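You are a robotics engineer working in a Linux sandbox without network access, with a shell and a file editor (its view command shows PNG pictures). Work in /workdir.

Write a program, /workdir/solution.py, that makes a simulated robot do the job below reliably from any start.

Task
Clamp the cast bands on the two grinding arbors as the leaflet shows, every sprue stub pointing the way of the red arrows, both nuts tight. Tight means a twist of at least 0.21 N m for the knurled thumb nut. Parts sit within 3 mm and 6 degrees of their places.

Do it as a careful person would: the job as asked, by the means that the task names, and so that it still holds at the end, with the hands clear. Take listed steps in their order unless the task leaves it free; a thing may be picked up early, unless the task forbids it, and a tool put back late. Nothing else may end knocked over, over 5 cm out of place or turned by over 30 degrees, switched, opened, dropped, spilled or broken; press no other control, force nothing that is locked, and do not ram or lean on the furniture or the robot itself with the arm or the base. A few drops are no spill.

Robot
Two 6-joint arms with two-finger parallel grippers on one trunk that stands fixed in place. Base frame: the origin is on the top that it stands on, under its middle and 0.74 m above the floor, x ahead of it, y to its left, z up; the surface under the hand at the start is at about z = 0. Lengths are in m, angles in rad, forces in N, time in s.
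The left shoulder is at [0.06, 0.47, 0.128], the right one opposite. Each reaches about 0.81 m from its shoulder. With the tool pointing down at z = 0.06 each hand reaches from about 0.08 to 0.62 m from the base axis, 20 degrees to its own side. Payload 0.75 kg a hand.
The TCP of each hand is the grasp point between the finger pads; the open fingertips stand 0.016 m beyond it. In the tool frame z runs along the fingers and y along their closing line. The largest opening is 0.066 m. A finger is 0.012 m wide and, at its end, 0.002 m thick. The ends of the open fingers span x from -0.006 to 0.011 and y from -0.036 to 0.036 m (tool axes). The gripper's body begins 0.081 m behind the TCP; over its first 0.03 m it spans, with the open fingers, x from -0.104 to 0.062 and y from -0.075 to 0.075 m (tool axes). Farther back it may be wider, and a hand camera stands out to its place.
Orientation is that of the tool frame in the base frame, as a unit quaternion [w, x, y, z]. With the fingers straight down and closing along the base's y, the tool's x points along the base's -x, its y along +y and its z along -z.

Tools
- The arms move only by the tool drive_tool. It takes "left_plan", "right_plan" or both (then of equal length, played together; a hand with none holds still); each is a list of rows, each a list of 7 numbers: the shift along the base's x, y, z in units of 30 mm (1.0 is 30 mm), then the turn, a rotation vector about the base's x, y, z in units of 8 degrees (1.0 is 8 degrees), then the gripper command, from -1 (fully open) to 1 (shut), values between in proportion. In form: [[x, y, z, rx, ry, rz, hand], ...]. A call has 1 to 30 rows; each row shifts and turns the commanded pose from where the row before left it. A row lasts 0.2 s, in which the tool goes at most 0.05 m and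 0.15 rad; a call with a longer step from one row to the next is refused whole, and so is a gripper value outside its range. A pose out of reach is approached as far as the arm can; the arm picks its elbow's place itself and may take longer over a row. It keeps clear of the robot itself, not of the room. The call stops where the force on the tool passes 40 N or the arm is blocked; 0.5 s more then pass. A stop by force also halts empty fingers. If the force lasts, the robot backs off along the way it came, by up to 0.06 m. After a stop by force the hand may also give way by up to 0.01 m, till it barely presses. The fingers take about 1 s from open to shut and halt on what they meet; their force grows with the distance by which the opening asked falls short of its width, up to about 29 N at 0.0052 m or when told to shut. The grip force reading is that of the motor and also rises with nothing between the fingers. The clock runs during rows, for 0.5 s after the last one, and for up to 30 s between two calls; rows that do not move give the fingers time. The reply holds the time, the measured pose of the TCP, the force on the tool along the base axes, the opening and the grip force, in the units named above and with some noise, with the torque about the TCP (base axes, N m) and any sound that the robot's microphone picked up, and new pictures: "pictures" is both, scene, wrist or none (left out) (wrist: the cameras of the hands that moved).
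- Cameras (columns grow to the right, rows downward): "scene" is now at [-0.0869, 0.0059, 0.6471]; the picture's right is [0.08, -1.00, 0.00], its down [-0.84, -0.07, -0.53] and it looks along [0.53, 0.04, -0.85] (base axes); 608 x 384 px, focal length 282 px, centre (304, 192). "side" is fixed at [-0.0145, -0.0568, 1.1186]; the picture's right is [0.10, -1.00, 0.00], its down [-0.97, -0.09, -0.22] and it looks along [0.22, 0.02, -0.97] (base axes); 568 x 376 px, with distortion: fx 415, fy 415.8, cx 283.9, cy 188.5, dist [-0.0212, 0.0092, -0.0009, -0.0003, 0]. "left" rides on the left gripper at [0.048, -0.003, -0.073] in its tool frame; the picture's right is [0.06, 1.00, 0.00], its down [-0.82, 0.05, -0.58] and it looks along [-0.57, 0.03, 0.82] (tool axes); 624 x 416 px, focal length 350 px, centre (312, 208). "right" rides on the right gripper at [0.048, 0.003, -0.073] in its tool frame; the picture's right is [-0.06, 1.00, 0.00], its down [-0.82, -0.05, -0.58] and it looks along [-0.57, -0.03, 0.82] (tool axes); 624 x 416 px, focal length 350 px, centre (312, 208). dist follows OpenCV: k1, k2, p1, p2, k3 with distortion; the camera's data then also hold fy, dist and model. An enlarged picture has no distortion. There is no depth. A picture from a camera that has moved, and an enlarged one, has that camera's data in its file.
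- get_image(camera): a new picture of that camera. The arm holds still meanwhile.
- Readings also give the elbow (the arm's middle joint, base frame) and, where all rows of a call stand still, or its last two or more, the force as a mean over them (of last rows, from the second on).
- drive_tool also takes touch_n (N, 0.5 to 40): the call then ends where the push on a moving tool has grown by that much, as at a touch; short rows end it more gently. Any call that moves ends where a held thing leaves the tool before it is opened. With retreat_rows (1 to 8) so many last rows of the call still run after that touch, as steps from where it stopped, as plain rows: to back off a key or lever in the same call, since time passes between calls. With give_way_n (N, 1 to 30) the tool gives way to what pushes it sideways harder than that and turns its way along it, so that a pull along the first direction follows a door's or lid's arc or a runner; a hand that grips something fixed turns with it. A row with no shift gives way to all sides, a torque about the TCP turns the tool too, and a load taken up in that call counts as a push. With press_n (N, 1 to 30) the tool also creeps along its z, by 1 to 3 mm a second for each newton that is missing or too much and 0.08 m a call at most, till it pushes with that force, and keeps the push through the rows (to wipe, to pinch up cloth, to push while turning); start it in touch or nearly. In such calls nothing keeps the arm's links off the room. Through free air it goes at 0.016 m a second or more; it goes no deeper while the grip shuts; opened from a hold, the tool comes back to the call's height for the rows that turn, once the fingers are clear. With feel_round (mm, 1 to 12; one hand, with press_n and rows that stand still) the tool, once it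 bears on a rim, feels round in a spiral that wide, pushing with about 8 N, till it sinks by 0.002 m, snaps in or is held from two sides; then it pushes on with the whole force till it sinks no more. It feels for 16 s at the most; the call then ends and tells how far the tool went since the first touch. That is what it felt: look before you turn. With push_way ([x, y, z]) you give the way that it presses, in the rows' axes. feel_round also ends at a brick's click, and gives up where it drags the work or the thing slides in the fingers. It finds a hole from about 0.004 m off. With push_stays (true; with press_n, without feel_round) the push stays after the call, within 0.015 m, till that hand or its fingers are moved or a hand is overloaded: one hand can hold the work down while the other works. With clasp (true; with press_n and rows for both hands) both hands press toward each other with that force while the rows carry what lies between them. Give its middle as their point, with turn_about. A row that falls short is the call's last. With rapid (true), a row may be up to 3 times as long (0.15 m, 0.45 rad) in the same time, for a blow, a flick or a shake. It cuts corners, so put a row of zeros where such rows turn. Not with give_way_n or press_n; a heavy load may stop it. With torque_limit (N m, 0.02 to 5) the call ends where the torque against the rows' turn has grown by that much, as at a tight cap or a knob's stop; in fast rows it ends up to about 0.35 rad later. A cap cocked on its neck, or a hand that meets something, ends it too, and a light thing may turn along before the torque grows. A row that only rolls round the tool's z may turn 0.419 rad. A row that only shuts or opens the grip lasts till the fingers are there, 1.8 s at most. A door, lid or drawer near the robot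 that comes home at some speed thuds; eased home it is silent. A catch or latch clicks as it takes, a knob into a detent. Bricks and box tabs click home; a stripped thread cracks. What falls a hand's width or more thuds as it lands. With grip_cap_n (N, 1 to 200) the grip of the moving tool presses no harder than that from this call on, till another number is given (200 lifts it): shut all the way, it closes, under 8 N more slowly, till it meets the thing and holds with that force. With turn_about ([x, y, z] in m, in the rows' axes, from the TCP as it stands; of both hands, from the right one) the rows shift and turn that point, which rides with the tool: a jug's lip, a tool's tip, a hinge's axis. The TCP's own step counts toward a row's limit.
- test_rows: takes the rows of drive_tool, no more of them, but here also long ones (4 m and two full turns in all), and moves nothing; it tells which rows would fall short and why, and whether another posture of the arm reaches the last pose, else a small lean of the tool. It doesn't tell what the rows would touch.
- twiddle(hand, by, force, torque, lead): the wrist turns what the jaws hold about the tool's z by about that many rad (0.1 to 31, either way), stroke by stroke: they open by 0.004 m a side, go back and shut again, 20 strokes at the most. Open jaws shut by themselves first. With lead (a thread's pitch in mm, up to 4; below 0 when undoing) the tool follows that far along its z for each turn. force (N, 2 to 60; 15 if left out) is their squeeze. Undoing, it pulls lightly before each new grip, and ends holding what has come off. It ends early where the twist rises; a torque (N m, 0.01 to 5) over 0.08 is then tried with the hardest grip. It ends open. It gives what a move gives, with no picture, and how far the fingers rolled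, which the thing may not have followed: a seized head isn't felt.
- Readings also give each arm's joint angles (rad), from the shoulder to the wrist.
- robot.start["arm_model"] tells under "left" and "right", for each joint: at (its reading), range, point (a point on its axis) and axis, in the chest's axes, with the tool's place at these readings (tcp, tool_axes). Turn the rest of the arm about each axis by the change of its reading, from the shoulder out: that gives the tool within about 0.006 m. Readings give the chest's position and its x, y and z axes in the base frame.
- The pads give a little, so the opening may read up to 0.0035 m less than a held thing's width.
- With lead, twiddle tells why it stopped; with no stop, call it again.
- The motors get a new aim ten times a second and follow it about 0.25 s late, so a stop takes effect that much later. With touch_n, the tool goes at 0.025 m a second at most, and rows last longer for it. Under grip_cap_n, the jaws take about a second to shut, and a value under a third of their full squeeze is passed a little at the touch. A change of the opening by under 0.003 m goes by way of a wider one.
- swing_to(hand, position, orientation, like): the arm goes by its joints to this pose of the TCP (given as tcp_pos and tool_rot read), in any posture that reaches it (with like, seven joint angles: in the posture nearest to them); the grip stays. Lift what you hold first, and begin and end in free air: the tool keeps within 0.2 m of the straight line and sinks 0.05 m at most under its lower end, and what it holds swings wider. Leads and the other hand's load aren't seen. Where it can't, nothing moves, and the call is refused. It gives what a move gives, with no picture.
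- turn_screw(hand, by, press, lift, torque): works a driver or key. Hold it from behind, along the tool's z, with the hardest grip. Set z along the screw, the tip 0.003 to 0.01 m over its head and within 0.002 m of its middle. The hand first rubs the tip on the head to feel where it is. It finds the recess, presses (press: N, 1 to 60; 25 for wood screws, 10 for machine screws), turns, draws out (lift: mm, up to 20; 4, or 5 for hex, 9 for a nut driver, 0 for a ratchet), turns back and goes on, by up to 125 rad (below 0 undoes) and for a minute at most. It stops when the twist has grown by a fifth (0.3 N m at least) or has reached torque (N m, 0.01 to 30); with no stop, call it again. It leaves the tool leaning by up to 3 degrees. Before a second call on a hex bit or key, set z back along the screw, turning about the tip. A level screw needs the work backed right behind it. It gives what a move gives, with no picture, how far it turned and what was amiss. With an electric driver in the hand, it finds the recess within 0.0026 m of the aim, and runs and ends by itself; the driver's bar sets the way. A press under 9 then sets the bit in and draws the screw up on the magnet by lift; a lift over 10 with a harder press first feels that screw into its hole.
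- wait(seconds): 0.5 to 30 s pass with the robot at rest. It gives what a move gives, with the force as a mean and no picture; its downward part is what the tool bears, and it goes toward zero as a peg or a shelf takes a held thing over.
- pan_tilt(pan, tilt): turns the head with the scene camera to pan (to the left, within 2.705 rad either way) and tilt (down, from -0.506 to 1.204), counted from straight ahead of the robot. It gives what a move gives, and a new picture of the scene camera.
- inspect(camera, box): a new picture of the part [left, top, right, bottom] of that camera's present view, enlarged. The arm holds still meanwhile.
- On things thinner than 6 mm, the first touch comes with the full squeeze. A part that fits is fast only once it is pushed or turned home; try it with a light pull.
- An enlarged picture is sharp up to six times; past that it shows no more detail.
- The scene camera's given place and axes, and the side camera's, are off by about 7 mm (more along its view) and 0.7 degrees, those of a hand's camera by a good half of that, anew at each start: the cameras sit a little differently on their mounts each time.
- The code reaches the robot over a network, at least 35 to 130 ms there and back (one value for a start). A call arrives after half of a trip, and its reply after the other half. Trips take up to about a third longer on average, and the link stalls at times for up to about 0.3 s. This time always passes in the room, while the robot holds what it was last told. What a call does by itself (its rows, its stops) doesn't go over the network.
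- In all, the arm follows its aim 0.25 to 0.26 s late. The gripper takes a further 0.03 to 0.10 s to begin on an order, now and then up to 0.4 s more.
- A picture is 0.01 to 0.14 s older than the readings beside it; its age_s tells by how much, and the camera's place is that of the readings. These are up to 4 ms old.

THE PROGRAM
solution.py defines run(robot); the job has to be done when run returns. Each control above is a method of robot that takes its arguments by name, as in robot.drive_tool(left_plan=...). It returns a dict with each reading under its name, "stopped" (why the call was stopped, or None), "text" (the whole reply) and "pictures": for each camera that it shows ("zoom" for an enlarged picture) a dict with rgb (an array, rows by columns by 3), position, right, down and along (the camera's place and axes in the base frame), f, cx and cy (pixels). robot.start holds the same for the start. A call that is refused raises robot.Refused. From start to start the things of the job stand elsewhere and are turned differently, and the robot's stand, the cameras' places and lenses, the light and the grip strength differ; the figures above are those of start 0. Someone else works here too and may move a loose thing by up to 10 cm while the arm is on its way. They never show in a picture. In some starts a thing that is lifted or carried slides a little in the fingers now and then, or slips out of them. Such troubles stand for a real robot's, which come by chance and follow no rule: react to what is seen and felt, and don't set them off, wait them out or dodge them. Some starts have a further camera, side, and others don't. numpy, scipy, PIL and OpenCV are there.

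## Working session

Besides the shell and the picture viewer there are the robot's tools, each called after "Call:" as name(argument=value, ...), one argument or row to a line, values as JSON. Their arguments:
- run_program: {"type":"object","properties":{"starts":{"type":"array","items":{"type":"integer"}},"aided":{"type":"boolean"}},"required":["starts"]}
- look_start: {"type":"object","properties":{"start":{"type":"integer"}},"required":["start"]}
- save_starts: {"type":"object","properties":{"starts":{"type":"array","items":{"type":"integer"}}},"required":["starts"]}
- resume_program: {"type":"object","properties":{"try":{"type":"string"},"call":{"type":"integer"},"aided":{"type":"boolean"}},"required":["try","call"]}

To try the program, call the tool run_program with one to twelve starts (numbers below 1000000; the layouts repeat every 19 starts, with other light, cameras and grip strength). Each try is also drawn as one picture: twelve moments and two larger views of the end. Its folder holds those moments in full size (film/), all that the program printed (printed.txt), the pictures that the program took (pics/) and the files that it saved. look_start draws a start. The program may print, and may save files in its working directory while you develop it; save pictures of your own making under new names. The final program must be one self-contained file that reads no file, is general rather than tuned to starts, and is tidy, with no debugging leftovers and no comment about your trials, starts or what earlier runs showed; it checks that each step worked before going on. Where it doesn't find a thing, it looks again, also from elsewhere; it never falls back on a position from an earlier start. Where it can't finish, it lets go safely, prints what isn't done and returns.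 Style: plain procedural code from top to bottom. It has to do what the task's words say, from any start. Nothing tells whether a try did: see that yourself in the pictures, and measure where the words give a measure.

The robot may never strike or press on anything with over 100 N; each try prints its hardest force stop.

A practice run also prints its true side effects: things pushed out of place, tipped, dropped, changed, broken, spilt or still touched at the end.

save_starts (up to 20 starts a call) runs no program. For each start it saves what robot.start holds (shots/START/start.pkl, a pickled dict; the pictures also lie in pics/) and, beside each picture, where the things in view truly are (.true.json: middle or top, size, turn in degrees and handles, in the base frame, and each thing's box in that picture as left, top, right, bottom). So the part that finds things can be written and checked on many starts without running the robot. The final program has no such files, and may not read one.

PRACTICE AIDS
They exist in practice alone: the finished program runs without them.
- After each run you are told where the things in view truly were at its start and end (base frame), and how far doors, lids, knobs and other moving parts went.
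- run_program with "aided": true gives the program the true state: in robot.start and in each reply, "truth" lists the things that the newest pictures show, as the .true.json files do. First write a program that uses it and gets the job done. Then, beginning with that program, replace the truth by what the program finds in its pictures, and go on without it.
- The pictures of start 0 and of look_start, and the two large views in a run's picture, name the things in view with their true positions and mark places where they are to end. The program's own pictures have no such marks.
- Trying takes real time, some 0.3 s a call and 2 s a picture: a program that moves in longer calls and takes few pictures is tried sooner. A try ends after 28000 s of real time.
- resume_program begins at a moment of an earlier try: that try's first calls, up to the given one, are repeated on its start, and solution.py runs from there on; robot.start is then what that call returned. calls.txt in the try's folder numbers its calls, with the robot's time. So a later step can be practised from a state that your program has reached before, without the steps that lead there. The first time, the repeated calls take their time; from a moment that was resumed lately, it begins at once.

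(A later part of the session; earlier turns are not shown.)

```bash
cd /workdir && ls && wc -l src/*.py && cat build.sh && cat src/a_head.py
```

```text
a1.py
an.py
build.sh
c1.py
c2.py
cal.pkl
dev.py
e2.py
e3.py
ed.py
exp.py
g1.py
g2.py
lib.py
lib0.py
mkexp.py
p1.py
pics
q0.py
q1.pkl
q1.py
q2.py
q3.py
q4.py
q5.py
r1.py
runs
shots
smoke.py
solution.py
src
src_v1
src_v2
st1.py
start0
sv.py
sv2.py
t1.py
t10.py
t11.py
t12.py
t13.py
t14.py
t15.py
t16.py
t17.py
t2.py
t3.py
t4.py
t5.py
t6.py
t7.py
t8.py
t9.py
tile.py
tv.py
v
w1.py
w2.py
  202 src/a_head.py
  287 src/b_vision.py
   93 src/c_find.py
  175 src/c_tumbled.py
  148 src/d_motion.py
  249 src/e_survey.py
  550 src/f_task.py
 1704 total
#!/bin/bash
# build.sh exp|dev|final
cd /workdir
case $1 in
 exp) cat src/*.py | sed 's/^\( *\)#T /\1/' > solution.py; echo 'STRESS=SEED=0' >> solution.py; cat exp.py dev.py >> solution.py;;
 dev) cat src/*.py | sed 's/^\( *\)#T /\1/' > solution.py; echo "STRESS=${2:-0};SEED=${3:-0};ROWS=(${4:-7},${5:-36})" >> solution.py; cat dev.py >> solution.py;;
 final) cat src/*.py | grep -v '^ *#T ' > solution.py;;
esac
python3 -c "import ast;ast.parse(open('solution.py').read())"; python3 -m pyflakes solution.py 2>/dev/null | head; wc -l solution.py
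"""Stacks bands, spacers and collars on the two grinding arbors, bridges them and tightens the nuts.

Lengths are in m and angles in rad. A pose is a 4 x 4 matrix in the base frame. A "spot" is
[x, y, z, yaw, lean] of the point between the fingertips. With no lean, the fingers point straight down;
the lean turns the hand about the line along which they close.
"""
import re
from functools import lru_cache
from itertools import product

import cv2
import numpy as np
from scipy import ndimage
from scipy.spatial.transform import Rotation

MM = 0.001
DEGREE = np.pi / 180
HANDS = ("left", "right")

# The robot. Joint values leave out the unused third joint.
JOINTS = [0, 1, 3, 4, 5, 6]
TIP = 16.3 * MM                                          # fingertips beyond the TCP
OPEN = 66 * MM
STICTION = np.array([3.8, 9.8, 8.5, 1.2, 1.6, 4.5]) * 0.001  # how far each joint trails its aim
DROOP = np.array([0, -16, -10.5, 0, 0, 0]) * 0.001         # aim less reading, without the stiction
# How large an arm's errors tend to be: six joint offsets, sag, base shift, shift and turn of the camera's mount.
LEEWAY = np.r_[0.02, 0.015, 0.015, [0.035] * 3, 0.02, 0.015, 0.015, 0.002, [0.005] * 3, [0.006] * 3]
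REACH = 0.592                                            # from shoulder to wrist, short of a straight elbow
WRIST = 0.216                                            # wrist above the fingertips
TRAVEL = 0.118                                           # height of the fingertips that clears the studs
LEANS = -42 * DEGREE, 36 * DEGREE                        # how far the hand can lean just over the table
FINGER = np.array([[10.7, 29.8, -13.8], [8.8, -0.07, 16.4], [-1.3, -0.22, 16.1], [-21.1, 5.1, -40.4]]) * MM
# The hand as boxes: from and to along the tool's x, half width (beyond a finger's face for the first three),
# from and to above the fingertips.
HAND = np.array([[-5, 11, 7, 0, 12], [-12, 12, 16, 12, 30], [-25, 18, 28, 30, 97], [30, 62, 15, 72, 110],
                 [-35, 35, 75, 95, 140], [-110, 0, 35, 97, 180], [-50, 50, 50, 140, 280]]) * MM

# The fixture, in its own frame: origin on the table between the arbors, arrows along -x.
PLATE_TOP = 12 * MM
SEAT = 26 * MM
SHANK_TOP = 62.3 * MM
CONE_TOP = 71.5 * MM
STUD_TOP = 96.5 * MM
ARBOR_Y = 42 * MM
ARBORS = np.array([[-0.3, 42, 0], [-0.3, -42, 0]]) * MM
RIM = np.array([[-44.06, -84.7], [39.48, -84.7], [39.48, 84.7], [-44.06, 84.7]]) * MM
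# Rounds of spots from which a hand looks at the plate: x, y to the hand's own side, z, and yaw in degrees.
CHECKING_VIEWS = [[(-0.035, 0.04, 0.12, 0), (0, 0.04, 0.12, -80), (0, 0.04, 0.12, -140)],
                  [(-0.02, 0.03, 0.118, -45), (-0.025, -0.03, 0.118, -10), (-0.035, 0, 0.118, 35), (-0.025, 0.06, 0.16, 0)],
                  [(0, 0.03, 0.14, -110), (0, 0.05, 0.14, -45), (-0.03, 0, 0.14, 0), (-0.03, 0.04, 0.14, 25)]]

# The parts: outer radius, bore radius, height, and the width and height of their rounded edge.
SHAPES = {
    "rose band": np.array([10.6, 8.3, 6.6, 1.0, 4.2]) * MM,
    "yellow band": np.array([12.4, 10.1, 6.6, 1.0, 4.2]) * MM,
    "black spacer": np.array([10.5, 8.35, 6.0, 0.6, 0.6]) * MM,
    "blue spacer": np.array([12.25, 10.1, 6.0, 0.6, 0.6]) * MM,
    "small collar": np.array([11.5, 8.3, 14.0, 0.6, 0.6]) * MM,
    "large collar": np.array([13.25, 10.1, 14.0, 0.6, 0.6]) * MM,
    "nut": np.array([13.2, 5.15, 16.0, 0.3, 0.3]) * MM,
    "bar": np.array([13.0, 4.5, 8.0, 0.3, 0.3]) * MM,
}
# Their colours: redness, yellowness, leeway in saturation and in hue, lightness and its leeway.
COLOURS = {
    "rose band": (0.345, 0.19, 0.18, 0.07, 4.5, 2.0),
    "yellow band": (0.25, 1.05, 0.35, 0.2, 4.2, 2.0),
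    "black spacer": (0.03, 0.02, 0.15, 0.15, 3.4, 0.55),
    "blue spacer": (-0.35, -0.66, 0.3, 0.22, 4.1, 2.0),
    "small collar": (0.0, 0.03, 0.12, 0.12, 4.7, 0.6),
    "large collar": (0.0, 0.03, 0.12, 0.12, 4.7, 0.6),
    "nut": (0.21, 0.74, 0.22, 0.12, 4.4, 2.0),
    "bar": (0.75, 0.7, 0.28, 0.25, 4.3, 2.0),
    "table": (-0.29, -0.03, 0.13, 0.1, 4.2, 2.0),
}
BOSS = 8 * MM, 6 * MM        # radius and height of the boss under the nut's knurl
BAR_HALF = 60 * MM
FALLEN = 25 * DEGREE         # a part tilted by more has to be righted
POST_TOP = 21 * MM
REST_TOP = 14 * MM
PITCH = 1.25 * MM
THREAD_START = 87 * MM       # the nut's underside where the thread takes it
PROBES = np.array([[0, 0], [0, 0], [-1.3, 0], [1.3, 0], [0, 1.3], [0, -1.3]]) * MM  # offsets tried when a part sticks
TIGHT = 0.21                 # N m
FIRM = 0.31                  # N m, the twist aimed at

# The leaflet's steps, each with the parts for the thin arbor (on the left) and the thick one.
BANDS, SPACERS = ("rose band", "yellow band"), ("black spacer", "blue spacer")
STEPS = [BANDS, SPACERS, BANDS, SPACERS, BANDS, ("small collar", "large collar"), ("bar",), ("nut", "nut")]


# ---------------------------------------------------------------- geometry

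def rotation(vector):
    return cv2.Rodrigues(np.asarray(vector, float))[0]


def frame(place, axes=np.eye(3)):
    pose = np.eye(4)
    pose[:3, 3], pose[:3, :3] = place, axes
    return pose


def level(place, yaw=0.0):
    return frame(place, rotation([0, 0, yaw]))


def spot_at(place, z, yaw, lean=0.0):
    return np.array([place[0], place[1], z, yaw, lean], float)


def over(spot, z=TRAVEL):
    return spot_at(spot, z, spot[3], spot[4] if z < TRAVEL else 0)


def tool_at(spot):
    axes = rotation([0, 0, spot[3]]) @ rotation([0, spot[4], 0]) @ np.diag([-1, 1, -1])
    return frame(spot[:3] - TIP * axes[:, 2], axes)


def nudged(pose, step):
    return frame(pose[:3, 3] + step[:3], rotation(step[3:]) @ pose[:3, :3])


def difference(pose, other):
    return np.r_[pose[:3, 3] - other[:3, 3], Rotation.from_matrix(pose[:3, :3] @ other[:3, :3].T).as_rotvec()]


def carried(pose, points):
    return np.asarray(points) @ pose[:3, :3].T + pose[:3, 3]


def squared_up(axes):
    u, _, v = np.linalg.svd(np.asarray(axes, float).T)
    return u @ v


def wrapped(angle):
    return (angle + np.pi) % (2 * np.pi) - np.pi


def heading(vector):
    return np.arctan2(vector[1], vector[0])


def apart(a, b):
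    return np.linalg.norm(np.asarray(a)[..., :2] - np.asarray(b)[..., :2], axis=-1)


# ---------------------------------------------------------------- arm model

def new_arm(start, hand):
    """The arm's chain, its camera, and what is known of its errors."""
    model, chest = start["arm_model"][hand], np.array(start["chest position"])
    axes = np.array(model["axis"])[JOINTS]
    arm = dict(hand=hand, side=1 if hand == "left" else -1, at=np.array(model["at"])[JOINTS],
               range=np.array(model["range"])[JOINTS], points=np.array(model["point"])[JOINTS] + chest,
               axes=axes / np.linalg.norm(axes, axis=1)[:, None],
               tool=frame(model["tcp"] + chest, squared_up(model["tool_axes"])),
               errors=np.zeros(16), droop=DROOP, stiction=STICTION, opening=OPEN, gap=OPEN, gains=1, parked=False,
               offsets=[])
    arm["shoulder"] = arm["points"][1]
    arm["lens"] = view_of(start["pictures"][hand])
    arm["mount"] = np.linalg.inv(arm["tool"]) @ arm["lens"]["pose"]
    arm["joints"] = arm["at"].copy()
    return arm


def chain(arm, joints):
    """The tool's pose as the robot reads it at these joint angles, and its Jacobian."""
    link, axes, points = np.eye(4), [], []
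    for axis, point, angle in zip(arm["axes"], arm["points"], joints - arm["at"]):
        axes.append(link[:3, :3] @ axis)
        points.append(carried(link, point))
        turn = rotation(axis * angle)
        link = link @ frame(point - turn @ point, turn)
    tool = link @ arm["tool"]
    return tool, np.hstack([np.cross(axes, tool[:3, 3] - points), axes]).T


def true_tool(arm, joints, errors):
    offsets = errors[:6].copy()
    offsets[1] += errors[6] * (apart(chain(arm, joints)[0][:3, 3], arm["shoulder"]) - 0.45)
    tool = chain(arm, joints + offsets)[0]
    tool[:3, 3] += errors[7:10]
    return tool


def true_camera(arm, joints, errors):
    return true_tool(arm, joints, errors) @ nudged(arm["mount"], errors[10:])


def joints_for(arm, goal, joints, errors):
    for _ in range(20):
        miss = difference(goal, true_tool(arm, joints, errors))
        if np.abs(miss).max() < 2e-5:
            break
        jacobian = chain(arm, joints)[1]
        step = np.linalg.solve(jacobian.T @ jacobian + 1e-5 * np.eye(6), jacobian.T @ miss)
        joints = joints + step * min(1, 0.5 / np.abs(step).max())
    return joints
```

```bash
cd /workdir && cat src/b_vision.py src/c_find.py
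```

```text
# ---------------------------------------------------------------- pictures

def view_of(picture, gains=1):
    axes = squared_up([picture["right"], picture["down"], picture["along"]])
    return dict(pose=frame(picture["position"], axes), f=picture["f"], rgb=(picture["rgb"] * gains).astype(np.float32),
                centre=np.array([picture["cx"], picture["cy"]]) - 0.5)


def project(view, points):
    local = (np.asarray(points) - view["pose"][:3, 3]) @ view["pose"][:3, :3]
    return local[..., :2] / np.maximum(local[..., 2:], 1e-3) * view["f"] + view["centre"]


def at_height(view, point, z):
    """Where the line of sight through the point is at height z."""
    eye = view["pose"][:3, 3]
    return eye + (point - eye) * (z - eye[2]) / (point[..., 2:] - eye[2])


def sample(image, pixels):
    pixels = np.asarray(pixels, np.float32)
    return cv2.remap(image, pixels[..., 0], pixels[..., 1], cv2.INTER_LINEAR, borderMode=cv2.BORDER_REPLICATE)


def in_sight(view, pixels):
    height, width = view["rgb"].shape[:2]
    inside = (pixels > 2).all(-1) & (pixels < [width - 3, height - 3]).all(-1)
    if "hidden" in view:
        inside &= sample(view["hidden"], pixels.reshape(len(pixels), -1, 2)).reshape(inside.shape) == 0
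    return inside


def grid(centre, half, step, z):
    """Points of a level grid, with x along the rows and y along the columns."""
    xs, ys = (middle + step * np.arange(-round(h / step), round(h / step) + 1) for middle, h in zip(centre, half))
    return np.stack(np.broadcast_arrays(xs[:, None], ys[None, :], z), -1)


def hand_view(arm, picture):
    """A hand camera's picture with the camera's corrected pose, the tool's pose and the fingers masked."""
    view = view_of(picture, arm["gains"])
    view["joints"] = joints_for(arm, view["pose"] @ np.linalg.inv(arm["mount"]), arm["joints"], np.zeros(16))
    view["tool"] = true_tool(arm, view["joints"], arm["errors"])
    view["pose"] = true_camera(arm, view["joints"], arm["errors"])
    hidden = np.zeros(view["rgb"].shape[:2], np.uint8)
    for corners in finger_corners(arm["gap"]):
        out = np.array([0, np.sign(corners[0, 1]) * 0.1, 0])
        shoulder = corners[1] + 0.6 * (corners[0] - corners[1])
        root = corners[2] + 1.4 * (corners[3] - corners[2])
        polygon = carried(view["tool"], [shoulder + out, shoulder, corners[1], corners[2], root, root + out])
        cv2.fillPoly(hidden, [np.round(project(view, polygon)).astype(np.int32)], 255)
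    view["hidden"] = cv2.dilate(hidden, np.ones((2 * round(view["f"] / 150) + 1,) * 2, np.uint8))
    return view


# ---------------------------------------------------------------- outlines, as rows of point and tangent

def line(start, end, count, margin=1.2 * MM):
    start, end = np.array(start, float), np.array(end, float)
    length = np.linalg.norm(end - start)
    along = (end - start) / length
    return np.hstack([start + np.linspace(margin, length - margin, count)[:, None] * along, np.tile(along, (count, 1))])


def arc(centre, radius, middle=0.0, half=np.pi, count=24):
    angles = middle + half * ((np.arange(count) + 0.5) * 2 / count - 1)
    out = np.c_[np.cos(angles), np.sin(angles), np.zeros(count)]
    return np.hstack([centre + radius * out, np.cross([0, 0, 1], out)])


def finger_corners(gap):
    return [(FINGER + [0, gap / 2, 0]) * [1, side, 1] for side in (-1, 1)]


def finger_outline(gap):
    return np.vstack([line(*ends) for c in finger_corners(gap) for ends in (
        (0.75 * c[0] + 0.25 * c[1], c[1], 16), (c[1], c[2], 8), (c[2], 0.9 * c[3] + 0.1 * c[2], 20))])


def arrow(y):
    half = np.array([[-16, 3.09], [-30.1, 3.09], [-30.1, 9.3], [-42.4, 0]]) * MM
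    return np.vstack([half, half[2::-1] * [1, -1]]) + [0, y]


def label():
    return np.array([[-22.05, -22.13], [-40.3, -22.13], [-40.3, 22.13], [-22.05, 22.13]]) * MM


def bar_corners():
    return np.array([[-1, -1], [1, -1], [1, 1], [-1, 1]]) * [BAR_HALF, SHAPES["bar"][0]]


def plate_outline(eye):
    """The printed arrows and label, the far rims of the plate and the flanks of the bare arbors."""
    edges = []
    for corners in (arrow(ARBOR_Y), arrow(-ARBOR_Y), label()):
        for a, b in zip(corners, np.roll(corners, -1, 0)):
            edges.append(line([*a, PLATE_TOP], [*b, PLATE_TOP], min(18, round(apart(a, b) / (1.8 * MM)))))
    for a, b in zip(RIM, np.roll(RIM, -1, 0)):
        if (eye[:2] - a) @ [b[1] - a[1], a[0] - b[0]] < 0:
            edges.append(line([*a, PLATE_TOP - 1.1 * MM], [*b, PLATE_TOP - 1.1 * MM], 24, 4 * MM))
    for axis, radius in zip(ARBORS[:, :2], (8.04 * MM, 9.8 * MM)):
        for side in (-1, 1):
            angle = heading(eye[:2] - axis) + side * np.arccos(min(0.9, radius / apart(eye, axis)))
            flank = axis + radius * np.array([np.cos(angle), np.sin(angle)])
            edges.append(line([*flank, SEAT + 3 * MM], [*flank, SHANK_TOP - 3 * MM], 10))
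    return np.vstack(edges)


def part_outline(kind, eye):
    """The edges of a part that are seen from the eye, in its own frame (origin in the middle of its underside)."""
    outer, bore, height, bulge, rise = SHAPES[kind]
    top = np.array([0, 0, height])
    if kind == "bar":
        corners = bar_corners()
        sides = [line([*a, height], [*b, height], round(apart(a, b) / (3 * MM)), 4 * MM)
                 for a, b in zip(corners, np.roll(corners, -1, 0))]
        return np.vstack(sides + [arc(top + [x, 0, 0], bore) for x in (-ARBOR_Y, ARBOR_Y)])
    if kind == "nut":
        return np.vstack([arc(top, outer, count=64), arc(top, bore)])
    rim = arc(top / 2, outer, count=72)
    out = rim[:, :3] * [1, 1, 0] / outer
    slope = -((eye - rim[:, :3]) * out).sum(1) / (eye[2] - height / 2)
    size = np.hypot(bulge, rise * slope)
    rim[:, :3] += out * (bulge ** 2 / size - bulge)[:, None]
    rim[:, 2] += np.sign(slope) * (height / 2 - rise) + rise ** 2 * slope / size
    return np.vstack([rim, arc(top - [0, 0, 0.5 * MM], bore, heading(eye), 1.1, 20)])


# ---------------------------------------------------------------- fitting an outline to a picture

def strongest_edges(image, pixels, normals, reach):
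    """How far along each normal the strongest edge lies, and whether there is one."""
    steps = np.arange(-reach - 1, reach + 1.01, 0.5)
    profiles = sample(image, pixels[:, None] + normals[:, None] * steps[:, None])
    slope = np.linalg.norm(ndimage.gaussian_filter1d(profiles, 1.5, axis=1, order=1, mode="nearest"), axis=2) * 2
    best = slope[:, 2:-2].argmax(1) + 2
    before, peak, after = (slope[np.arange(len(best)), best + k] for k in (-1, 0, 1))
    shift = steps[best] + 0.5 * np.clip(0.5 * (before - after) / np.minimum(before - 2 * peak + after, -1e-6), -1, 1)
    return shift, (peak >= np.maximum(before, after)) & (peak > 2.5)


def track(view, outline, pose, spread, reaches, step=np.zeros(6)):
    """Moves a pose with the covariance `spread` till its outline lies on the picture's edges.

    Returns the step, its covariance and the share of the visible outline that found its edge.
    """
    stiffness = np.linalg.inv(spread)
    scale = view["f"] / np.linalg.norm(view["pose"][:3, 3] - pose[:3, 3])
    for reach in np.maximum(np.array(reaches) * MM * scale, 1.5):
        now = nudged(pose, step)
        points = carried(now, outline[:, :3])
        pixels = project(view, points)
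        along = project(view, points + 1e-4 * outline[:, 3:] @ now[:3, :3].T) - pixels
        normals = along[:, ::-1] * [-1, 1] / (np.linalg.norm(along, axis=1)[:, None] + 1e-12)
        shift, found = strongest_edges(view["rgb"], pixels, normals, reach)
        seen = in_sight(view, pixels)
        pull = np.stack([((project(view, points + 1e-5 * e) - pixels) * normals).sum(1) / 1e-5 for e in np.eye(3)], 1)
        jacobian = np.hstack([pull, np.cross(points - now[:3, 3], pull)])
        noise, change = max(0.4, reach / 4), np.zeros(6)
        for slack in (3, 2, 1, 1):
            weights = (seen & found) / (4 * noise ** 2 + (2 * (shift - jacobian @ change) / slack) ** 2)
            firmness = jacobian.T @ (jacobian * weights[:, None]) + stiffness
            change = np.linalg.solve(firmness, jacobian.T @ (weights * shift) - stiffness @ step)
        step = step + change
    fitting = seen & found & (np.abs(shift - jacobian @ change) < max(0.8, 0.2 * MM * scale))
    return step, np.linalg.inv(firmness), fitting.sum() / max(seen.sum(), 0.3 * len(seen))


def variances(shift, lift, tilt, yaw):
    return np.diag(np.array([shift, shift, lift, tilt, tilt, yaw]) ** 2)


def stencils(polygons, step, halo, holes=()):
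    """Weights that take the mean within the polygons, and in a halo round them."""
    size = round((np.linalg.norm(np.vstack(polygons), axis=1).max() + halo) / step) + 1
    within = np.zeros((2 * size + 1,) * 2, np.float32)
    for index, corners in enumerate([*polygons, *holes]):
        cv2.fillPoly(within, [np.round(corners[:, ::-1] / step + size).astype(np.int32)], int(index < len(polygons)))
    round_it = cv2.dilate(within, cv2.getStructuringElement(cv2.MORPH_ELLIPSE, (2 * round(halo / step) + 1,) * 2)) - within
    return within / within.sum(), round_it / round_it.sum()


def filtered(image, weights):
    return cv2.filter2D(image.astype(np.float32), -1, weights, borderType=cv2.BORDER_CONSTANT)


def stand_out(image, seen, polygons, yaw, step, halo):
    """At each cell of a level picture, how much higher it is within the turned polygons than round them."""
    turned = [corners @ rotation([0, 0, yaw])[:2, :2].T for corners in polygons]
    within, round_it = (filtered(image * seen, weights) / np.maximum(filtered(seen, weights), 0.6)
                        for weights in stencils(turned, step, halo))
    return within - round_it


def best_of(points, yaws, scores):
    turn, *cell = np.unravel_index(np.argmax(scores), np.shape(scores))
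    return level([*points[tuple(cell)][:2], 0], yaws[turn]), np.max(scores)


def plate_match(view, around, half, step, yaws):
    """The plate's level pose at which its red arrows and white label match the picture best."""
    points = grid(around, half, step, PLATE_TOP)
    pixels = project(view, points)
    seen = in_sight(view, pixels)
    r, g, b = np.moveaxis(sample(view["rgb"], pixels), -1, 0)
    red = np.clip((r - 1.3 * np.maximum(g, b)) / (r + 10), 0, 0.3) * (b > 0.7 * g)
    white = np.clip((np.minimum(r, np.minimum(g, b)) - 70) / 150, 0, 0.3)
    scores = np.array([[stand_out(red, seen, [arrow(ARBOR_Y), arrow(-ARBOR_Y)], yaw, step, 8 * MM),
                        stand_out(white, seen, [label()], yaw, step, 8 * MM)] for yaw in yaws])
    return best_of(points, yaws, scores.min(1) + 0.2 * scores.sum(1))[0]


def white_balance(view, plate):
    """Gains that make the plate's label a standard grey."""
    points = carried(plate, grid(label().mean(0), (7 * MM, 20 * MM), MM, PLATE_TOP))
    white = np.percentile(sample(view["rgb"], project(view, points)), 70, axis=(0, 1))
    return 180 / white


# ---------------------------------------------------------------- learning an arm's errors

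def evidence_from(view, outline, guesses, reaches, wobble, apparent):
    """A known thing's best fit in a picture. apparent(errors) tells where it would appear if the arm had these errors."""
    fits = []
    for guess in guesses:
        rough = nudged(guess, track(view, outline, guess, variances(8 * MM, 6 * MM, 0.03, 0.03), reaches)[0])
        step, doubt, support = track(view, outline, rough, variances(0.01, 0.01, 0.1, 0.1), reaches[-2:])
        fits.append(dict(pose=nudged(rough, step), firmness=np.linalg.inv(doubt + wobble), support=support, apparent=apparent))
    return max(fits, key=lambda fit: fit["support"])


def plate_evidence(arm, picture, plate, searching):
    view, guesses = hand_view(arm, picture), [plate]
    if searching:
        match = plate_match(view, plate[:3, 3], (0.11, 0.13), MM, heading(plate[:, 0]) + np.arange(-8, 9, 2) * DEGREE)
        middle = np.array([-0.03, 0, PLATE_TOP])
        for z, *tilt in product((0, -6 * MM, 6 * MM), (0, -0.06, 0.06), (0, -0.06, 0.06)):
            axes = rotation([*tilt, 0]) @ match[:3, :3]
            guesses.append(frame(at_height(view, carried(match, middle), PLATE_TOP + z) - axes @ middle, axes))
    return evidence_from(view, plate_outline(carried(np.linalg.inv(guesses[-1]), view["pose"][:3, 3])), guesses,
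                         (4, 3, 2, 1.5, 1, 1), variances(0.4 * MM, 0.4 * MM, 0.003, 0.003),
                         lambda errors: view["pose"] @ np.linalg.inv(true_camera(arm, view["joints"], errors)) @ plate)


def finger_evidence(arm, pictures):
    """The fingers stay sharp in the mean of several pictures, while the background blurs."""
    view = dict(view_of(pictures[0]), pose=arm["mount"], rgb=np.mean([one["rgb"] for one in pictures], 0).astype(np.float32))
    guesses = [level(shift) for shift in product((0, -4 * MM, 4 * MM), repeat=3)]
    return evidence_from(view, finger_outline(arm["gap"]), guesses, (5, 4, 3, 2, 1, 0.5, 0.5),
                         variances(0.2 * MM, 0.3 * MM, 0.003, 0.003),
                         lambda errors: arm["mount"] @ np.linalg.inv(nudged(arm["mount"], errors[10:])))


def likeliest_errors(evidence):
    """The arm's errors that explain all the evidence best, and how badly each piece then fits."""
    errors = np.zeros(16)
    for _ in range(4):
        firmness, pull, misfits = np.diag(LEEWAY ** -2), -errors / LEEWAY ** 2, []
        for piece in evidence:
            expected = piece["apparent"](errors)
            jacobian = np.array([difference(piece["apparent"](errors + 1e-5 * e), expected) / 1e-5 for e in np.eye(16)]).T
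            miss = difference(piece["pose"], expected)
            firmness += jacobian.T @ piece["firmness"] @ jacobian
            pull += jacobian.T @ piece["firmness"] @ miss
            misfits.append(miss @ piece["firmness"] @ miss)
        errors = errors + np.linalg.solve(firmness, pull)
    return errors, misfits


def learn_errors(arm, pictures, plate):
    """Fits the arm's errors to its fingers and to the plate in these pictures. Gives the pictures that agree."""
    fingers, good = finger_evidence(arm, pictures), []
    for searching in (True, False, False) if fingers["support"] > 0.55 else ():
        good = [dict(plate_evidence(arm, picture, plate, searching), picture=picture) for picture in pictures]
        #T tr('supports',fingers['support'],np.round([g['support'] for g in good],2))
        good = [piece for piece in good if piece["support"] > 0.66]
        while good:
            errors, misfits = likeliest_errors(good + [fingers])
            #T tr('misfits',np.round(misfits,1))
            if max(misfits) < 25:
                arm["errors"] = errors
                break
            good.pop(np.argmax(misfits[:-1]))
    return [piece["picture"] for piece in good]


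# ---------------------------------------------------------------- finding the parts

def likeness(view, kind, blur=0.8):
    """From 0 to 1, how much each pixel has the kind's colour. On a log scale, shadows change only the lightness."""
    r, g, b = np.moveaxis(np.log(cv2.GaussianBlur(view["rgb"], (0, 0), blur) + 6), -1, 0)
    red, yellow, saturation_leeway, hue_leeway, light, light_leeway = COLOURS[kind]
    saturation = np.hypot(red, yellow)
    along, across = ((r - g) * red + (g - b) * yellow) / saturation, ((g - b) * red - (r - g) * yellow) / saturation
    across = across * np.clip(saturation / np.maximum(along, 1e-3), 1, 2 if saturation > 0.1 else 1)
    off = ((along - saturation) / saturation_leeway) ** 2 + (across / hue_leeway) ** 2 + (((r + g + b) / 3 - light) / light_leeway) ** 2
    return np.exp(-off / 2).astype(np.float32)


def shifted(image, offset):
    matrix = np.array([[1, 0, -offset[1]], [0, 1, -offset[0]]], np.float32)
    return cv2.warpAffine(image, matrix, image.shape[::-1], borderMode=cv2.BORDER_REPLICATE)


def round_scores(view, image, kind, points, step):
    """How well a round part stands out on all sides if it stood at each of the grid's points."""
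    outer, bore, height, _, rise = SHAPES[kind]
    top, foot = (sample(image, project(view, points + [0, 0, z])) for z in (height - rise / 3, rise / 3))
    towards = view["pose"][:2, 3] - points[..., :2]
    contrasts = []
    for angle in np.arange(16) * np.pi / 8:
        out = np.array([np.cos(angle), np.sin(angle)])
        beside = np.where(towards @ out > 0, *(shifted(plane, out * (outer + 1.3 * MM) / step) for plane in (foot, top)))
        contrasts.append(shifted(top, out * (outer - MM) / step) - beside)
    score = np.sort(contrasts, 0)[:-2].mean(0)
    within = np.mean([shifted(top, arm * 0.0075 / step if kind == "nut" else arm * 0.5 * bore / step) for arm in arc(0, 1, count=8)[:, :2]], 0)
    if kind == "nut":
        score = np.minimum(score, within - 0.2)
    elif kind == "yellow band":
        score = score - within
    return score * in_sight(view, project(view, points + [0, 0, height]))


def blob_scores(view, image, kind, points, step):
    """How well a patch of the part's colour and size stands out at each of the grid's points, whatever its shape."""
    pixels = project(view, points + [0, 0, SHAPES[kind][2] / 2])
    return stand_out(sample(image, pixels), in_sight(view, pixels), [arc(0, SHAPES[kind][0] + MM)[:, :2]], 0, step, 5 * MM)


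def bar_scores(view, image, points, step, yaws):
    pixels = project(view, points + [0, 0, SHAPES["bar"][2]])
    plane, seen = sample(image, pixels), in_sight(view, pixels)
    return np.array([stand_out(plane, seen, [bar_corners()], yaw, step, 7 * MM) for yaw in yaws])


def match_part(view, image, kind, around, reach):
    """The best match of the part within reach of a pose and at its height. Gives a level pose and its score."""
    step = 0.8 * MM if kind == "bar" else 0.45 * MM
    points = grid(around[:2, 3], (reach + (0.07 if kind == "bar" else 0.016),) * 2, step, around[2, 3])
    yaws = heading(around[:, 0]) + (np.arange(-9, 10, 1.5) * DEGREE if kind == "bar" else np.zeros(1))
    scores = bar_scores(view, image, points, step, yaws) if kind == "bar" else round_scores(view, image, kind, points, step)[None]
    pose, score = best_of(points, yaws, scores * (apart(points, around[:3, 3]) < reach))
    pose[2, 3] = around[2, 3]
    return pose, score


def fit_part(view, image, kind, pose, spread, on_arbor=False):
    """Fits the part's outline to the picture's edges, starting once from those of its colour. Gives pose and support."""
    eye = carried(np.linalg.inv(pose), view["pose"][:3, 3])
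    outline = part_outline(kind, eye)
    if on_arbor:
        outline = outline[outline[:, :2] @ eye[:2] > -0.3 * SHAPES[kind][0] * apart(eye, [0, 0])]
    tinted = dict(view, rgb=np.dstack([100 * image] * 3))
    starts = [track(first, outline, pose, spread, (1.2, 0.8, 0.5))[0] for first in (tinted, view)]
    step, _, support = max((track(view, outline, pose, spread, (0.3, 0.25), start) for start in starts), key=lambda fit: fit[2])
    return nudged(pose, step), support


def fit_freely(view, image, kind, pose, spread):
    """As fit_part, but the bar, whose colour tells little of that, is also tried at other places along its length."""
    shifts = np.arange(-12, 13, 2) * MM if kind == "bar" else [0]
    return max((fit_part(view, image, kind, pose @ level([x, 0, 0]), spread) for x in shifts), key=lambda fit: fit[1])


def along_stub(view, image, kind, pose):
    """The band's pose turned so that its x runs along the sprue stub, and how clearly the stub shows."""
    outer, _, height, _, _ = SHAPES[kind]
    angles = np.arange(720) * np.pi / 360
    out = np.c_[np.cos(angles), np.sin(angles), 0 * angles]
    across = np.cross([0, 0, 1], out)
    spine = (outer + np.linspace(1.8, 3.6, 5)[:, None, None] * MM) * out + [0, 0, height / 2]
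    pixels = [project(view, carried(pose, spine + offset * MM * across)) for offset in (-2.4, -1.8, -0.8, 0, 0.8, 1.8, 2.4)]
    strips = np.array([sample(image, p).mean(0) for p in pixels])
    middle = strips[2:5].mean(0)
    contrast = np.minimum(middle - strips[:2].mean(0), middle - strips[5:].mean(0))
    contrast = ndimage.gaussian_filter1d(contrast * np.all([in_sight(view, p) for p in pixels[1:-1]], (0, 1)), 2, mode="wrap")
    return pose @ level([0, 0, 0], angles[contrast.argmax()]), contrast.max()
```

```bash
cd /workdir && cat src/c_tumbled.py src/d_motion.py
```

```text
# ---------------------------------------------------------------- parts that have fallen

@lru_cache(None)
def pieces_of(kind):
    """Points on the surface of each convex piece of the part, from below up."""
    outer, _, height, bulge, rise = SHAPES[kind]
    if kind == "bar":
        return [np.array([[x, y, z] for x, y in bar_corners() for z in (0, height)])]
    drums = [(BOSS[0], 0, BOSS[1]), (outer, BOSS[1], height)] if kind == "nut" else [(outer, 0, height)]
    return [np.vstack([arc([0, 0, z], radius - inset * bulge, count=40)[:, :3]
                       for z, inset in ((low, 0.6), (low + 0.5 * rise, 0), (high - 0.5 * rise, 0), (high, 0.6))])
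            for radius, low, high in drums]


def middle_of(kind, pose):
    """The middle of what the fingers grip."""
    return carried(pose, [0, 0, (SHAPES[kind][2] + (BOSS[1] if kind == "nut" else 0)) / 2])


def foot_of(kind, pose):
    return carried(pose, np.vstack(pieces_of(kind)))[:, 2].min()


def top_of(kind, pose):
    return carried(pose, np.vstack(pieces_of(kind)))[:, 2].max()


def tilt_of(pose):
    return np.arccos(np.clip(pose[2, 2], -1, 1))


def lies_flat(kind, pose):
    return tilt_of(pose) < (3 if kind == "bar" else 10) * DEGREE


def shadow_of(view, pose, points, z):
    """The points' hull as the camera sees it against the level z, and which of them make it."""
    flat = at_height(view, carried(pose, points), z)[:, :2].astype(np.float32)
    hull = cv2.convexHull(flat, returnPoints=False)[:, 0]
    return flat[hull], hull


def inside(view, pose, rows, polygon, z):
    flat = at_height(view, carried(pose, rows[:, :3]), z)[:, :2]
    return np.array([cv2.pointPolygonTest(polygon, tuple(point), True) for point in flat])


def fallen_outline(view, kind, pose):
    """The edges of a part in any attitude that the camera sees."""
    outer, bore, height, bulge, _ = SHAPES[kind]
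    eye, z = carried(np.linalg.inv(pose), view["pose"][:3, 3]), pose[2, 3]
    edges, nearer = [], None
    for piece in pieces_of(kind)[::1 if eye[2] < BOSS[1] else -1]:
        polygon, hull = shadow_of(view, pose, piece, z)
        lengths = np.cumsum(apart(polygon, np.roll(polygon, 1, 0)))
        marks = np.arange(0, lengths[-1], lengths[-1] / 60)
        before, point, after = (np.array([np.interp(marks + offset, lengths, c, period=lengths[-1]) for c in piece[hull].T]).T
                                for offset in (-0.5 * MM, 0, 0.5 * MM))
        rows = np.hstack([point, (after - before) / MM])
        edges.append(rows if nearer is None else rows[inside(view, pose, rows, nearer, z) < -0.5 * MM])
        nearer = polygon
    if kind != "bar" and abs(eye[2] - height / 2) > 0.25 * np.linalg.norm(eye):
        near, far = (height, 0) if eye[2] > 0 else (0, height)
        mouth, far_end = arc([0, 0, near], bore, count=36), arc([0, 0, far], bore, count=36)
        edges.append(mouth)
        if kind != "nut":
            edges.append(far_end[inside(view, pose, far_end, shadow_of(view, pose, mouth[:, :3], z)[0], z) > 0.7 * MM])
        faces = [(BOSS[0], 0), (outer, BOSS[1])] if kind == "nut" and near == 0 else [(outer, near)]
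        if kind not in BANDS and apart(eye, [0, 0]) > 0.2 * np.linalg.norm(eye):
            edges += [arc([0, 0, at], radius - 0.3 * bulge, heading(eye), 1.0, 12) for radius, at in faces]
    return np.vstack(edges)


@lru_cache(None)
def attitudes_of(kind):
    if kind == "bar":
        return [rotation([0, 0, yaw]) @ rotation([roll, 0, 0]) for yaw in np.arange(0, 180, 4) * DEGREE for roll in (0, np.pi / 2)]
    tilts = np.arange(0, 181 if kind == "nut" else 91, 15) * DEGREE
    return [rotation([0, 0, yaw]) @ rotation([0, tilt, 0])
            for tilt in tilts for yaw in np.linspace(0, 2 * np.pi, int(24 * np.sin(tilt)) + 1, endpoint=False)]


def match_fallen(view, image, kind, around, reach):
    """For each attitude and a few heights, the pose within reach that matches the part's colour best, with its score."""
    step, size = (1.5 * MM, 0.07) if kind == "bar" else (0.7 * MM, 0.018)
    image, matches = cv2.GaussianBlur(image, (0, 0), 1), []
    for z in (0.009, 0.024):
        centre = at_height(view, around, z)
        points = grid(centre[:2], (reach + size,) * 2, step, z)
        pixels = project(view, points)
        plane, near = sample(image, pixels) * in_sight(view, pixels), apart(points, centre) < reach
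        for axes in attitudes_of(kind):
            pose = frame(centre - middle_of(kind, frame(0, axes)), axes)
            polygons = [shadow_of(view, pose, piece, z)[0] - centre[:2] for piece in pieces_of(kind)]
            mouths = [shadow_of(view, pose, arc([0, 0, end], SHAPES[kind][1])[:, :3], z)[0] for end in (0, SHAPES[kind][2])]
            area, hole = cv2.intersectConvexConvex(*(1000 * mouth for mouth in mouths))
            holes = [hole[:, 0] / 1000 - centre[:2]] if area > 4 and kind != "bar" else []
            scores = filtered(plane, np.subtract(*stencils(polygons, step, 3 * step, holes))) * near
            cell = np.unravel_index(scores.argmax(), scores.shape)
            matches.append((scores[cell], frame(pose[:3, 3] + points[cell] - centre, axes)))
    return sorted(matches, key=lambda match: -match[0])


def locate_fallen(view, image, kind, around, reach):
    """The pose in any attitude that explains most edges, with its score and support."""
    tinted, fits = dict(view, rgb=np.dstack([100 * image] * 3)), []
    for score, start in match_fallen(view, image, kind, around, reach)[:80 if kind == "nut" else 30]:
        sight = start[:3, 3] - view["pose"][:3, 3]
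        spread = variances(1.5 * MM, 1.5 * MM, 0.12, 0.12)
        spread[:3, :3] += np.outer(sight, sight) * 0.05 ** 2
        for first in (tinted, view):
            pose = start
            for source, reaches in ((first, (1.0, 0.7)), (view, (0.5, 0.35)), (view, (0.3, 0.25))):
                outline = fallen_outline(view, kind, pose)
                step, _, support = track(source, outline, pose, spread, reaches)
                pose = nudged(pose, step)
            fits.append(((support - 0.25) * np.sqrt(len(outline) / 100) + 0.5 * score, pose, score, support))
    _, pose, score, support = max(fits, key=lambda fit: fit[0])
    if kind != "nut" and pose[2, 2] < 0:
        pose = pose @ frame([0, 0, SHAPES[kind][2]], np.diag([1, -1, -1]))
    return pose, score, support


def face_relief(view, pose):
    """How strongly, on most sides, an edge runs round within the top of a nut that is taken to stand upright."""
    radii = np.arange(6.2, 11.2, 0.1)[:, None, None] * MM
    points = radii * arc(0, 1, count=48)[:, :3] + [0, 0, SHAPES["nut"][2]]
    light = np.log(sample(cv2.GaussianBlur(view["rgb"][..., :2].mean(2), (0, 0), 0.7), project(view, carried(pose, points))) + 10)
    light = ndimage.gaussian_filter(light, (1.5, 0.5), mode=("nearest", "wrap"))
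    return np.median(np.abs(light[6:] - light[:-6]).max(0))


def levels_of(kind):
    """The heights at which the part may stand, the usual one first."""
    return {"nut": (0, PLATE_TOP), "bar": (REST_TOP, 0)}.get(kind, (POST_TOP, PLATE_TOP, 0))


def locate_upright(view, image, kind, around, reach):
    """The level pose that fits the part best, with its score and support."""
    half, fits = np.array([0, 0, SHAPES[kind][2] / 2]), []
    for z in levels_of(kind):
        start = level(at_height(view, carried(around, half), z + half[2]) - half, heading(around[:, 0]))
        pose, score = match_part(view, image, kind, start, reach)
        pose, support = fit_freely(view, image, kind, pose, variances(3 * MM, 2.5 * MM, 0.004, 0.03))
        usual = abs(z - around[2, 3]) < 5 * MM
        merit = support + 0.3 * score - 0.02 * abs(pose[2, 3] - z) / MM + 0.08 * usual
        pose[:3, 3] = at_height(view, pose[:3, 3], np.clip(pose[2, 3], z - 2.5 * MM, z + 2.5 * MM))
        fits.append((merit, pose, score, support))
    return max(fits, key=lambda fit: fit[0])[1:]


def locate(view, kind, around, reach):
    """The pose of a part that lies within reach of the given one, or None."""
    image = likeness(view, kind, 1.0)
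    pose, score, support = locate_upright(view, image, kind, around, reach)
    if kind == "nut" and face_relief(view, pose) > 0.07:
        support = 0
    #T tr('upright',kind,pose[:3,3]*1000,'score',score,'sup',support)
    if support < 0.8:
        fallen, fallen_score, fallen_support = locate_fallen(view, image, kind, middle_of(kind, around), reach)
        #T tr('fallen',middle_of(kind,fallen)*1000,'tilt',tilt_of(fallen)*57.3,heading(fallen[:,2])*57.3,'foot',foot_of(kind,fallen)*1000,'score',fallen_score,'sup',fallen_support)
        tilted = tilt_of(fallen) > (3 * DEGREE if kind == "bar" else FALLEN)
        if support < 0.5 or (kind != "nut" and tilted and fallen_support > support + 0.05):
            pose, score, support = fallen, fallen_score, fallen_support
    #T keep('locate',view=view,kind=kind,T=pose,around=around,reach=reach)
    if score < 0.2 or support < 0.45 or not -0.02 < foot_of(kind, pose) < 0.04:
        return None
    if kind in BANDS and lies_flat(kind, pose):
        pose, clarity = along_stub(view, image, kind, pose)
        #T tr('stub',heading(pose[:,0])*57.3,clarity); LOG[-1][1]['T']=pose
        if clarity < 0.1:
            return None
    return pose


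# ---------------------------------------------------------------- moving

def note(arm, reply):
    arm["joints"] = np.array(reply[arm["hand"] + "_joint angles"])[JOINTS]
    arm["gap"] = reply[arm["hand"] + "_finger_gap"]
    return reply


def spot_of(arm):
    tool = true_tool(arm, arm["joints"], arm["errors"])
    roll = arm["side"] * (arm["joints"][5] - arm["joints"][0])
    return np.r_[carried(tool, [0, 0, TIP]), roll + wrapped(heading(tool[:, 1]) - np.pi / 2 - roll), np.arcsin(tool[2, 0])]


def sagged(arm, joints):
    """The aim at which the joints would rest at these angles if they had no stiction."""
    aim = joints + arm["droop"]
    aim[1] -= 0.05 * (apart(chain(arm, joints)[0][:3, 3], arm["shoulder"]) - 0.4)
    return aim


def aim_for(arm, spot):
    """The joint angles to aim at for this spot."""
    azimuth = heading(spot[:2] - arm["shoulder"][:2])
    seed = np.array([-arm["side"] * azimuth, 0.2, 1.6, 0, 1.35, arm["side"] * (spot[3] - azimuth)])
    return sagged(arm, joints_for(arm, tool_at(spot), seed, arm["errors"]))


def swing(robot, arm, spot):
    """Goes by the joints through free air. This also makes the commanded pose known again."""
    aim = aim_for(arm, spot)
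    pose = chain(arm, aim)[0]
    x, y, z, w = Rotation.from_matrix(pose[:3, :3]).as_quat()
    note(arm, robot.swing_to(hand=arm["hand"], position=pose[:3, 3].tolist(), orientation=[w, x, y, z],
                             like=np.insert(aim, 2, 0).tolist()))
    arm["aim"] = aim


def rows_of(arm, steps):
    grip = float(np.clip(1 - 2 * arm["opening"] / OPEN, -1, 1))
    return [[*(step[:3] / 0.03).tolist(), *(step[3:] / (8 * DEGREE)).tolist(), grip] for step in steps]


def can_go_down_to(robot, arm, spot):
    """Checks the joints' ranges, and asks the robot whether the arm would meet its own body at or just beside the spot."""
    above = way_between(arm, spot_of(arm), over(spot, TRAVEL + 0.05), 4)
    round_it = [spot + np.array([x, y, -6, 0, 0]) * MM for x, y in ((0, 0), (4, 0), (0, 4), (-4, 0), (0, -4))]
    aims = [aim_for(arm, one) for one in (*above, *round_it)]
    if aims[-1][4] < 0.35 or np.any(np.abs(aims[-1] - arm["range"].mean(1)) > np.ptp(arm["range"], axis=1) / 2 - 0.05):
        return False
    poses = [chain(arm, aim)[0] for aim in (arm["aim"], *aims)]
    reply = robot.test_rows(**{arm["hand"] + "_plan": rows_of(arm, [difference(b, a) for a, b in zip(poses, poses[1:])])})
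    #T if 'fall short' in reply['text']: tr('test',spot*[1000,1000,1000,57.3,57.3],reply['text'][20:110])
    short = re.search(r"(\d+) \(row", reply["text"])
    return short is None or int(short[1]) <= len(above)


def send(robot, arm, steps, **options):
    rows = rows_of(arm, steps)
    for first in range(0, len(rows), 30):
        reply = note(arm, robot.drive_tool(**{arm["hand"] + "_plan": rows[first:first + 30]}, **options))
        if reply["stopped"]:
            arm["aim"] = sagged(arm, arm["joints"])
            break
    return reply


def way_between(arm, start, goal, count):
    """Spots on an arc round the shoulder. A straight way would cut in and throw the elbow back at the wall."""
    centre = arm["shoulder"][:2]
    ends = [np.r_[apart(spot, centre), heading(spot[:2] - centre), spot[2:]] for spot in (start, goal)]
    radius, azimuth, z, yaw, lean = np.linspace(*ends, count + 1)[1:].T
    return np.c_[centre[0] + radius * np.cos(azimuth), centre[1] + radius * np.sin(azimuth), z, yaw, lean]


def glide(robot, arm, goal, pace=0.03, free=True):
    """Moves to the goal, each joint's aim leading by its stiction. Returns what is left of the way."""
    start, joints, aim = spot_of(arm), arm["joints"], arm["aim"]
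    count = int(max(np.linalg.norm((goal - start)[:3]) / pace, np.linalg.norm((goal - start)[3:]) / 0.125)) + 1
    resting, ways, steps = joints, np.zeros(6), []
    for spot in way_between(arm, start, goal, count):
        joints = joints_for(arm, tool_at(spot), joints, arm["errors"])
        moving = np.abs(joints - resting) > np.array([0.5, 0.5, 0.7, 1.5, 1.5, 3]) * 0.001
        ways = np.where(moving, np.sign(joints - resting), ways)
        resting = np.where(moving, joints, resting)
        ahead = np.where(moving, sagged(arm, resting) + ways * arm["stiction"], aim)
        step = difference(chain(arm, ahead)[0], chain(arm, aim)[0])
        pieces = int(max(np.linalg.norm(step[:3]) / 0.048, np.linalg.norm(step[3:]) / 0.145)) + 1
        steps += [step / pieces] * pieces
        aim = ahead
    arm["aim"] = aim
    if not send(robot, arm, steps + [np.zeros(6)])["stopped"] and free:
        lead = aim - sagged(arm, arm["joints"])
        trailing = np.where(ways != 0, lead - ways * arm["stiction"], lead - np.clip(lead, -arm["stiction"], arm["stiction"]))
        if np.abs(trailing[:3]).max() > 0.02 or np.abs(trailing).max() > 0.04:
            #T tr('RESYNC',trailing*1000)
            arm["aim"] = aim - trailing
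        else:
            trailing = np.clip(trailing, -0.008, 0.008)
            arm["droop"] = np.clip(arm["droop"] + 0.35 * trailing, DROOP - 0.008, DROOP + 0.008)
            arm["stiction"] = np.clip(arm["stiction"] + 0.2 * ways * trailing, 0.4 * STICTION, 1.6 * STICTION)
    #T keep('glide',hand=arm['hand'],aim=aim,q=arm['joints'],want=joints,ways=ways,count=count,free=free,droop=arm['droop'],st=arm['stiction'],dist=np.linalg.norm((goal-start)[:3]))
    return goal - spot_of(arm)


def settle(robot, arm, goal, pace, across, upward):
    """Glides to the goal, and again while the hand rests farther off it than allowed."""
    for attempt in range(5):
        left = glide(robot, arm, goal, pace)
        there = np.linalg.norm(left[:2]) < across and abs(left[2]) < upward and abs(left[3]) < 0.8 * DEGREE
        if there or (attempt > 0 and np.linalg.norm(left[:3]) > 6 * MM):
            break
    return left


def set_opening(robot, arm, opening):
    if opening != arm["opening"]:
        arm["opening"] = opening
        send(robot, arm, [np.zeros(6)] * 3)


def roll(robot, arm, angle, rate, sink=0.0, **options):
    """Turns the wrist alone, counter-clockwise as seen from above, and lets the aim sink meanwhile."""
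    pose, count = chain(arm, arm["aim"])[0], int(abs(angle) / rate) + 1
    step = np.r_[pose[:3, 2] * sink, -pose[:3, 2] * angle]
    arm["aim"] = joints_for(arm, nudged(pose, step), arm["aim"] + [0, 0, 0, 0, 0, arm["side"] * angle], np.zeros(16))
    return send(robot, arm, [step / count] * count, rapid=rate > 0.14, **options)


def picture_of(robot, camera):
    return robot.get_image(camera=camera)["pictures"][camera]


def enlarged(robot, camera, view, point, power):
    size = np.array(view["rgb"].shape[1::-1])
    middle = np.clip(project(view, point), size / power / 2, size - size / power / 2)
    box = np.round(np.r_[middle - size / power / 2, middle + size / power / 2]).astype(int)
    return robot.inspect(camera=camera, box=box.tolist())["pictures"]["zoom"]


def close_view(robot, arm, point, width):
    """An enlarged picture of the hand's camera that spans about this width round the point."""
    view = dict(arm["lens"], pose=true_camera(arm, arm["joints"], arm["errors"]))
    distance = np.linalg.norm(view["pose"][:3, 3] - point)
    power = np.clip(view["rgb"].shape[0] * distance / (view["f"] * width), 1, 5)
    return hand_view(arm, enlarged(robot, arm["hand"], view, point, power))
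```

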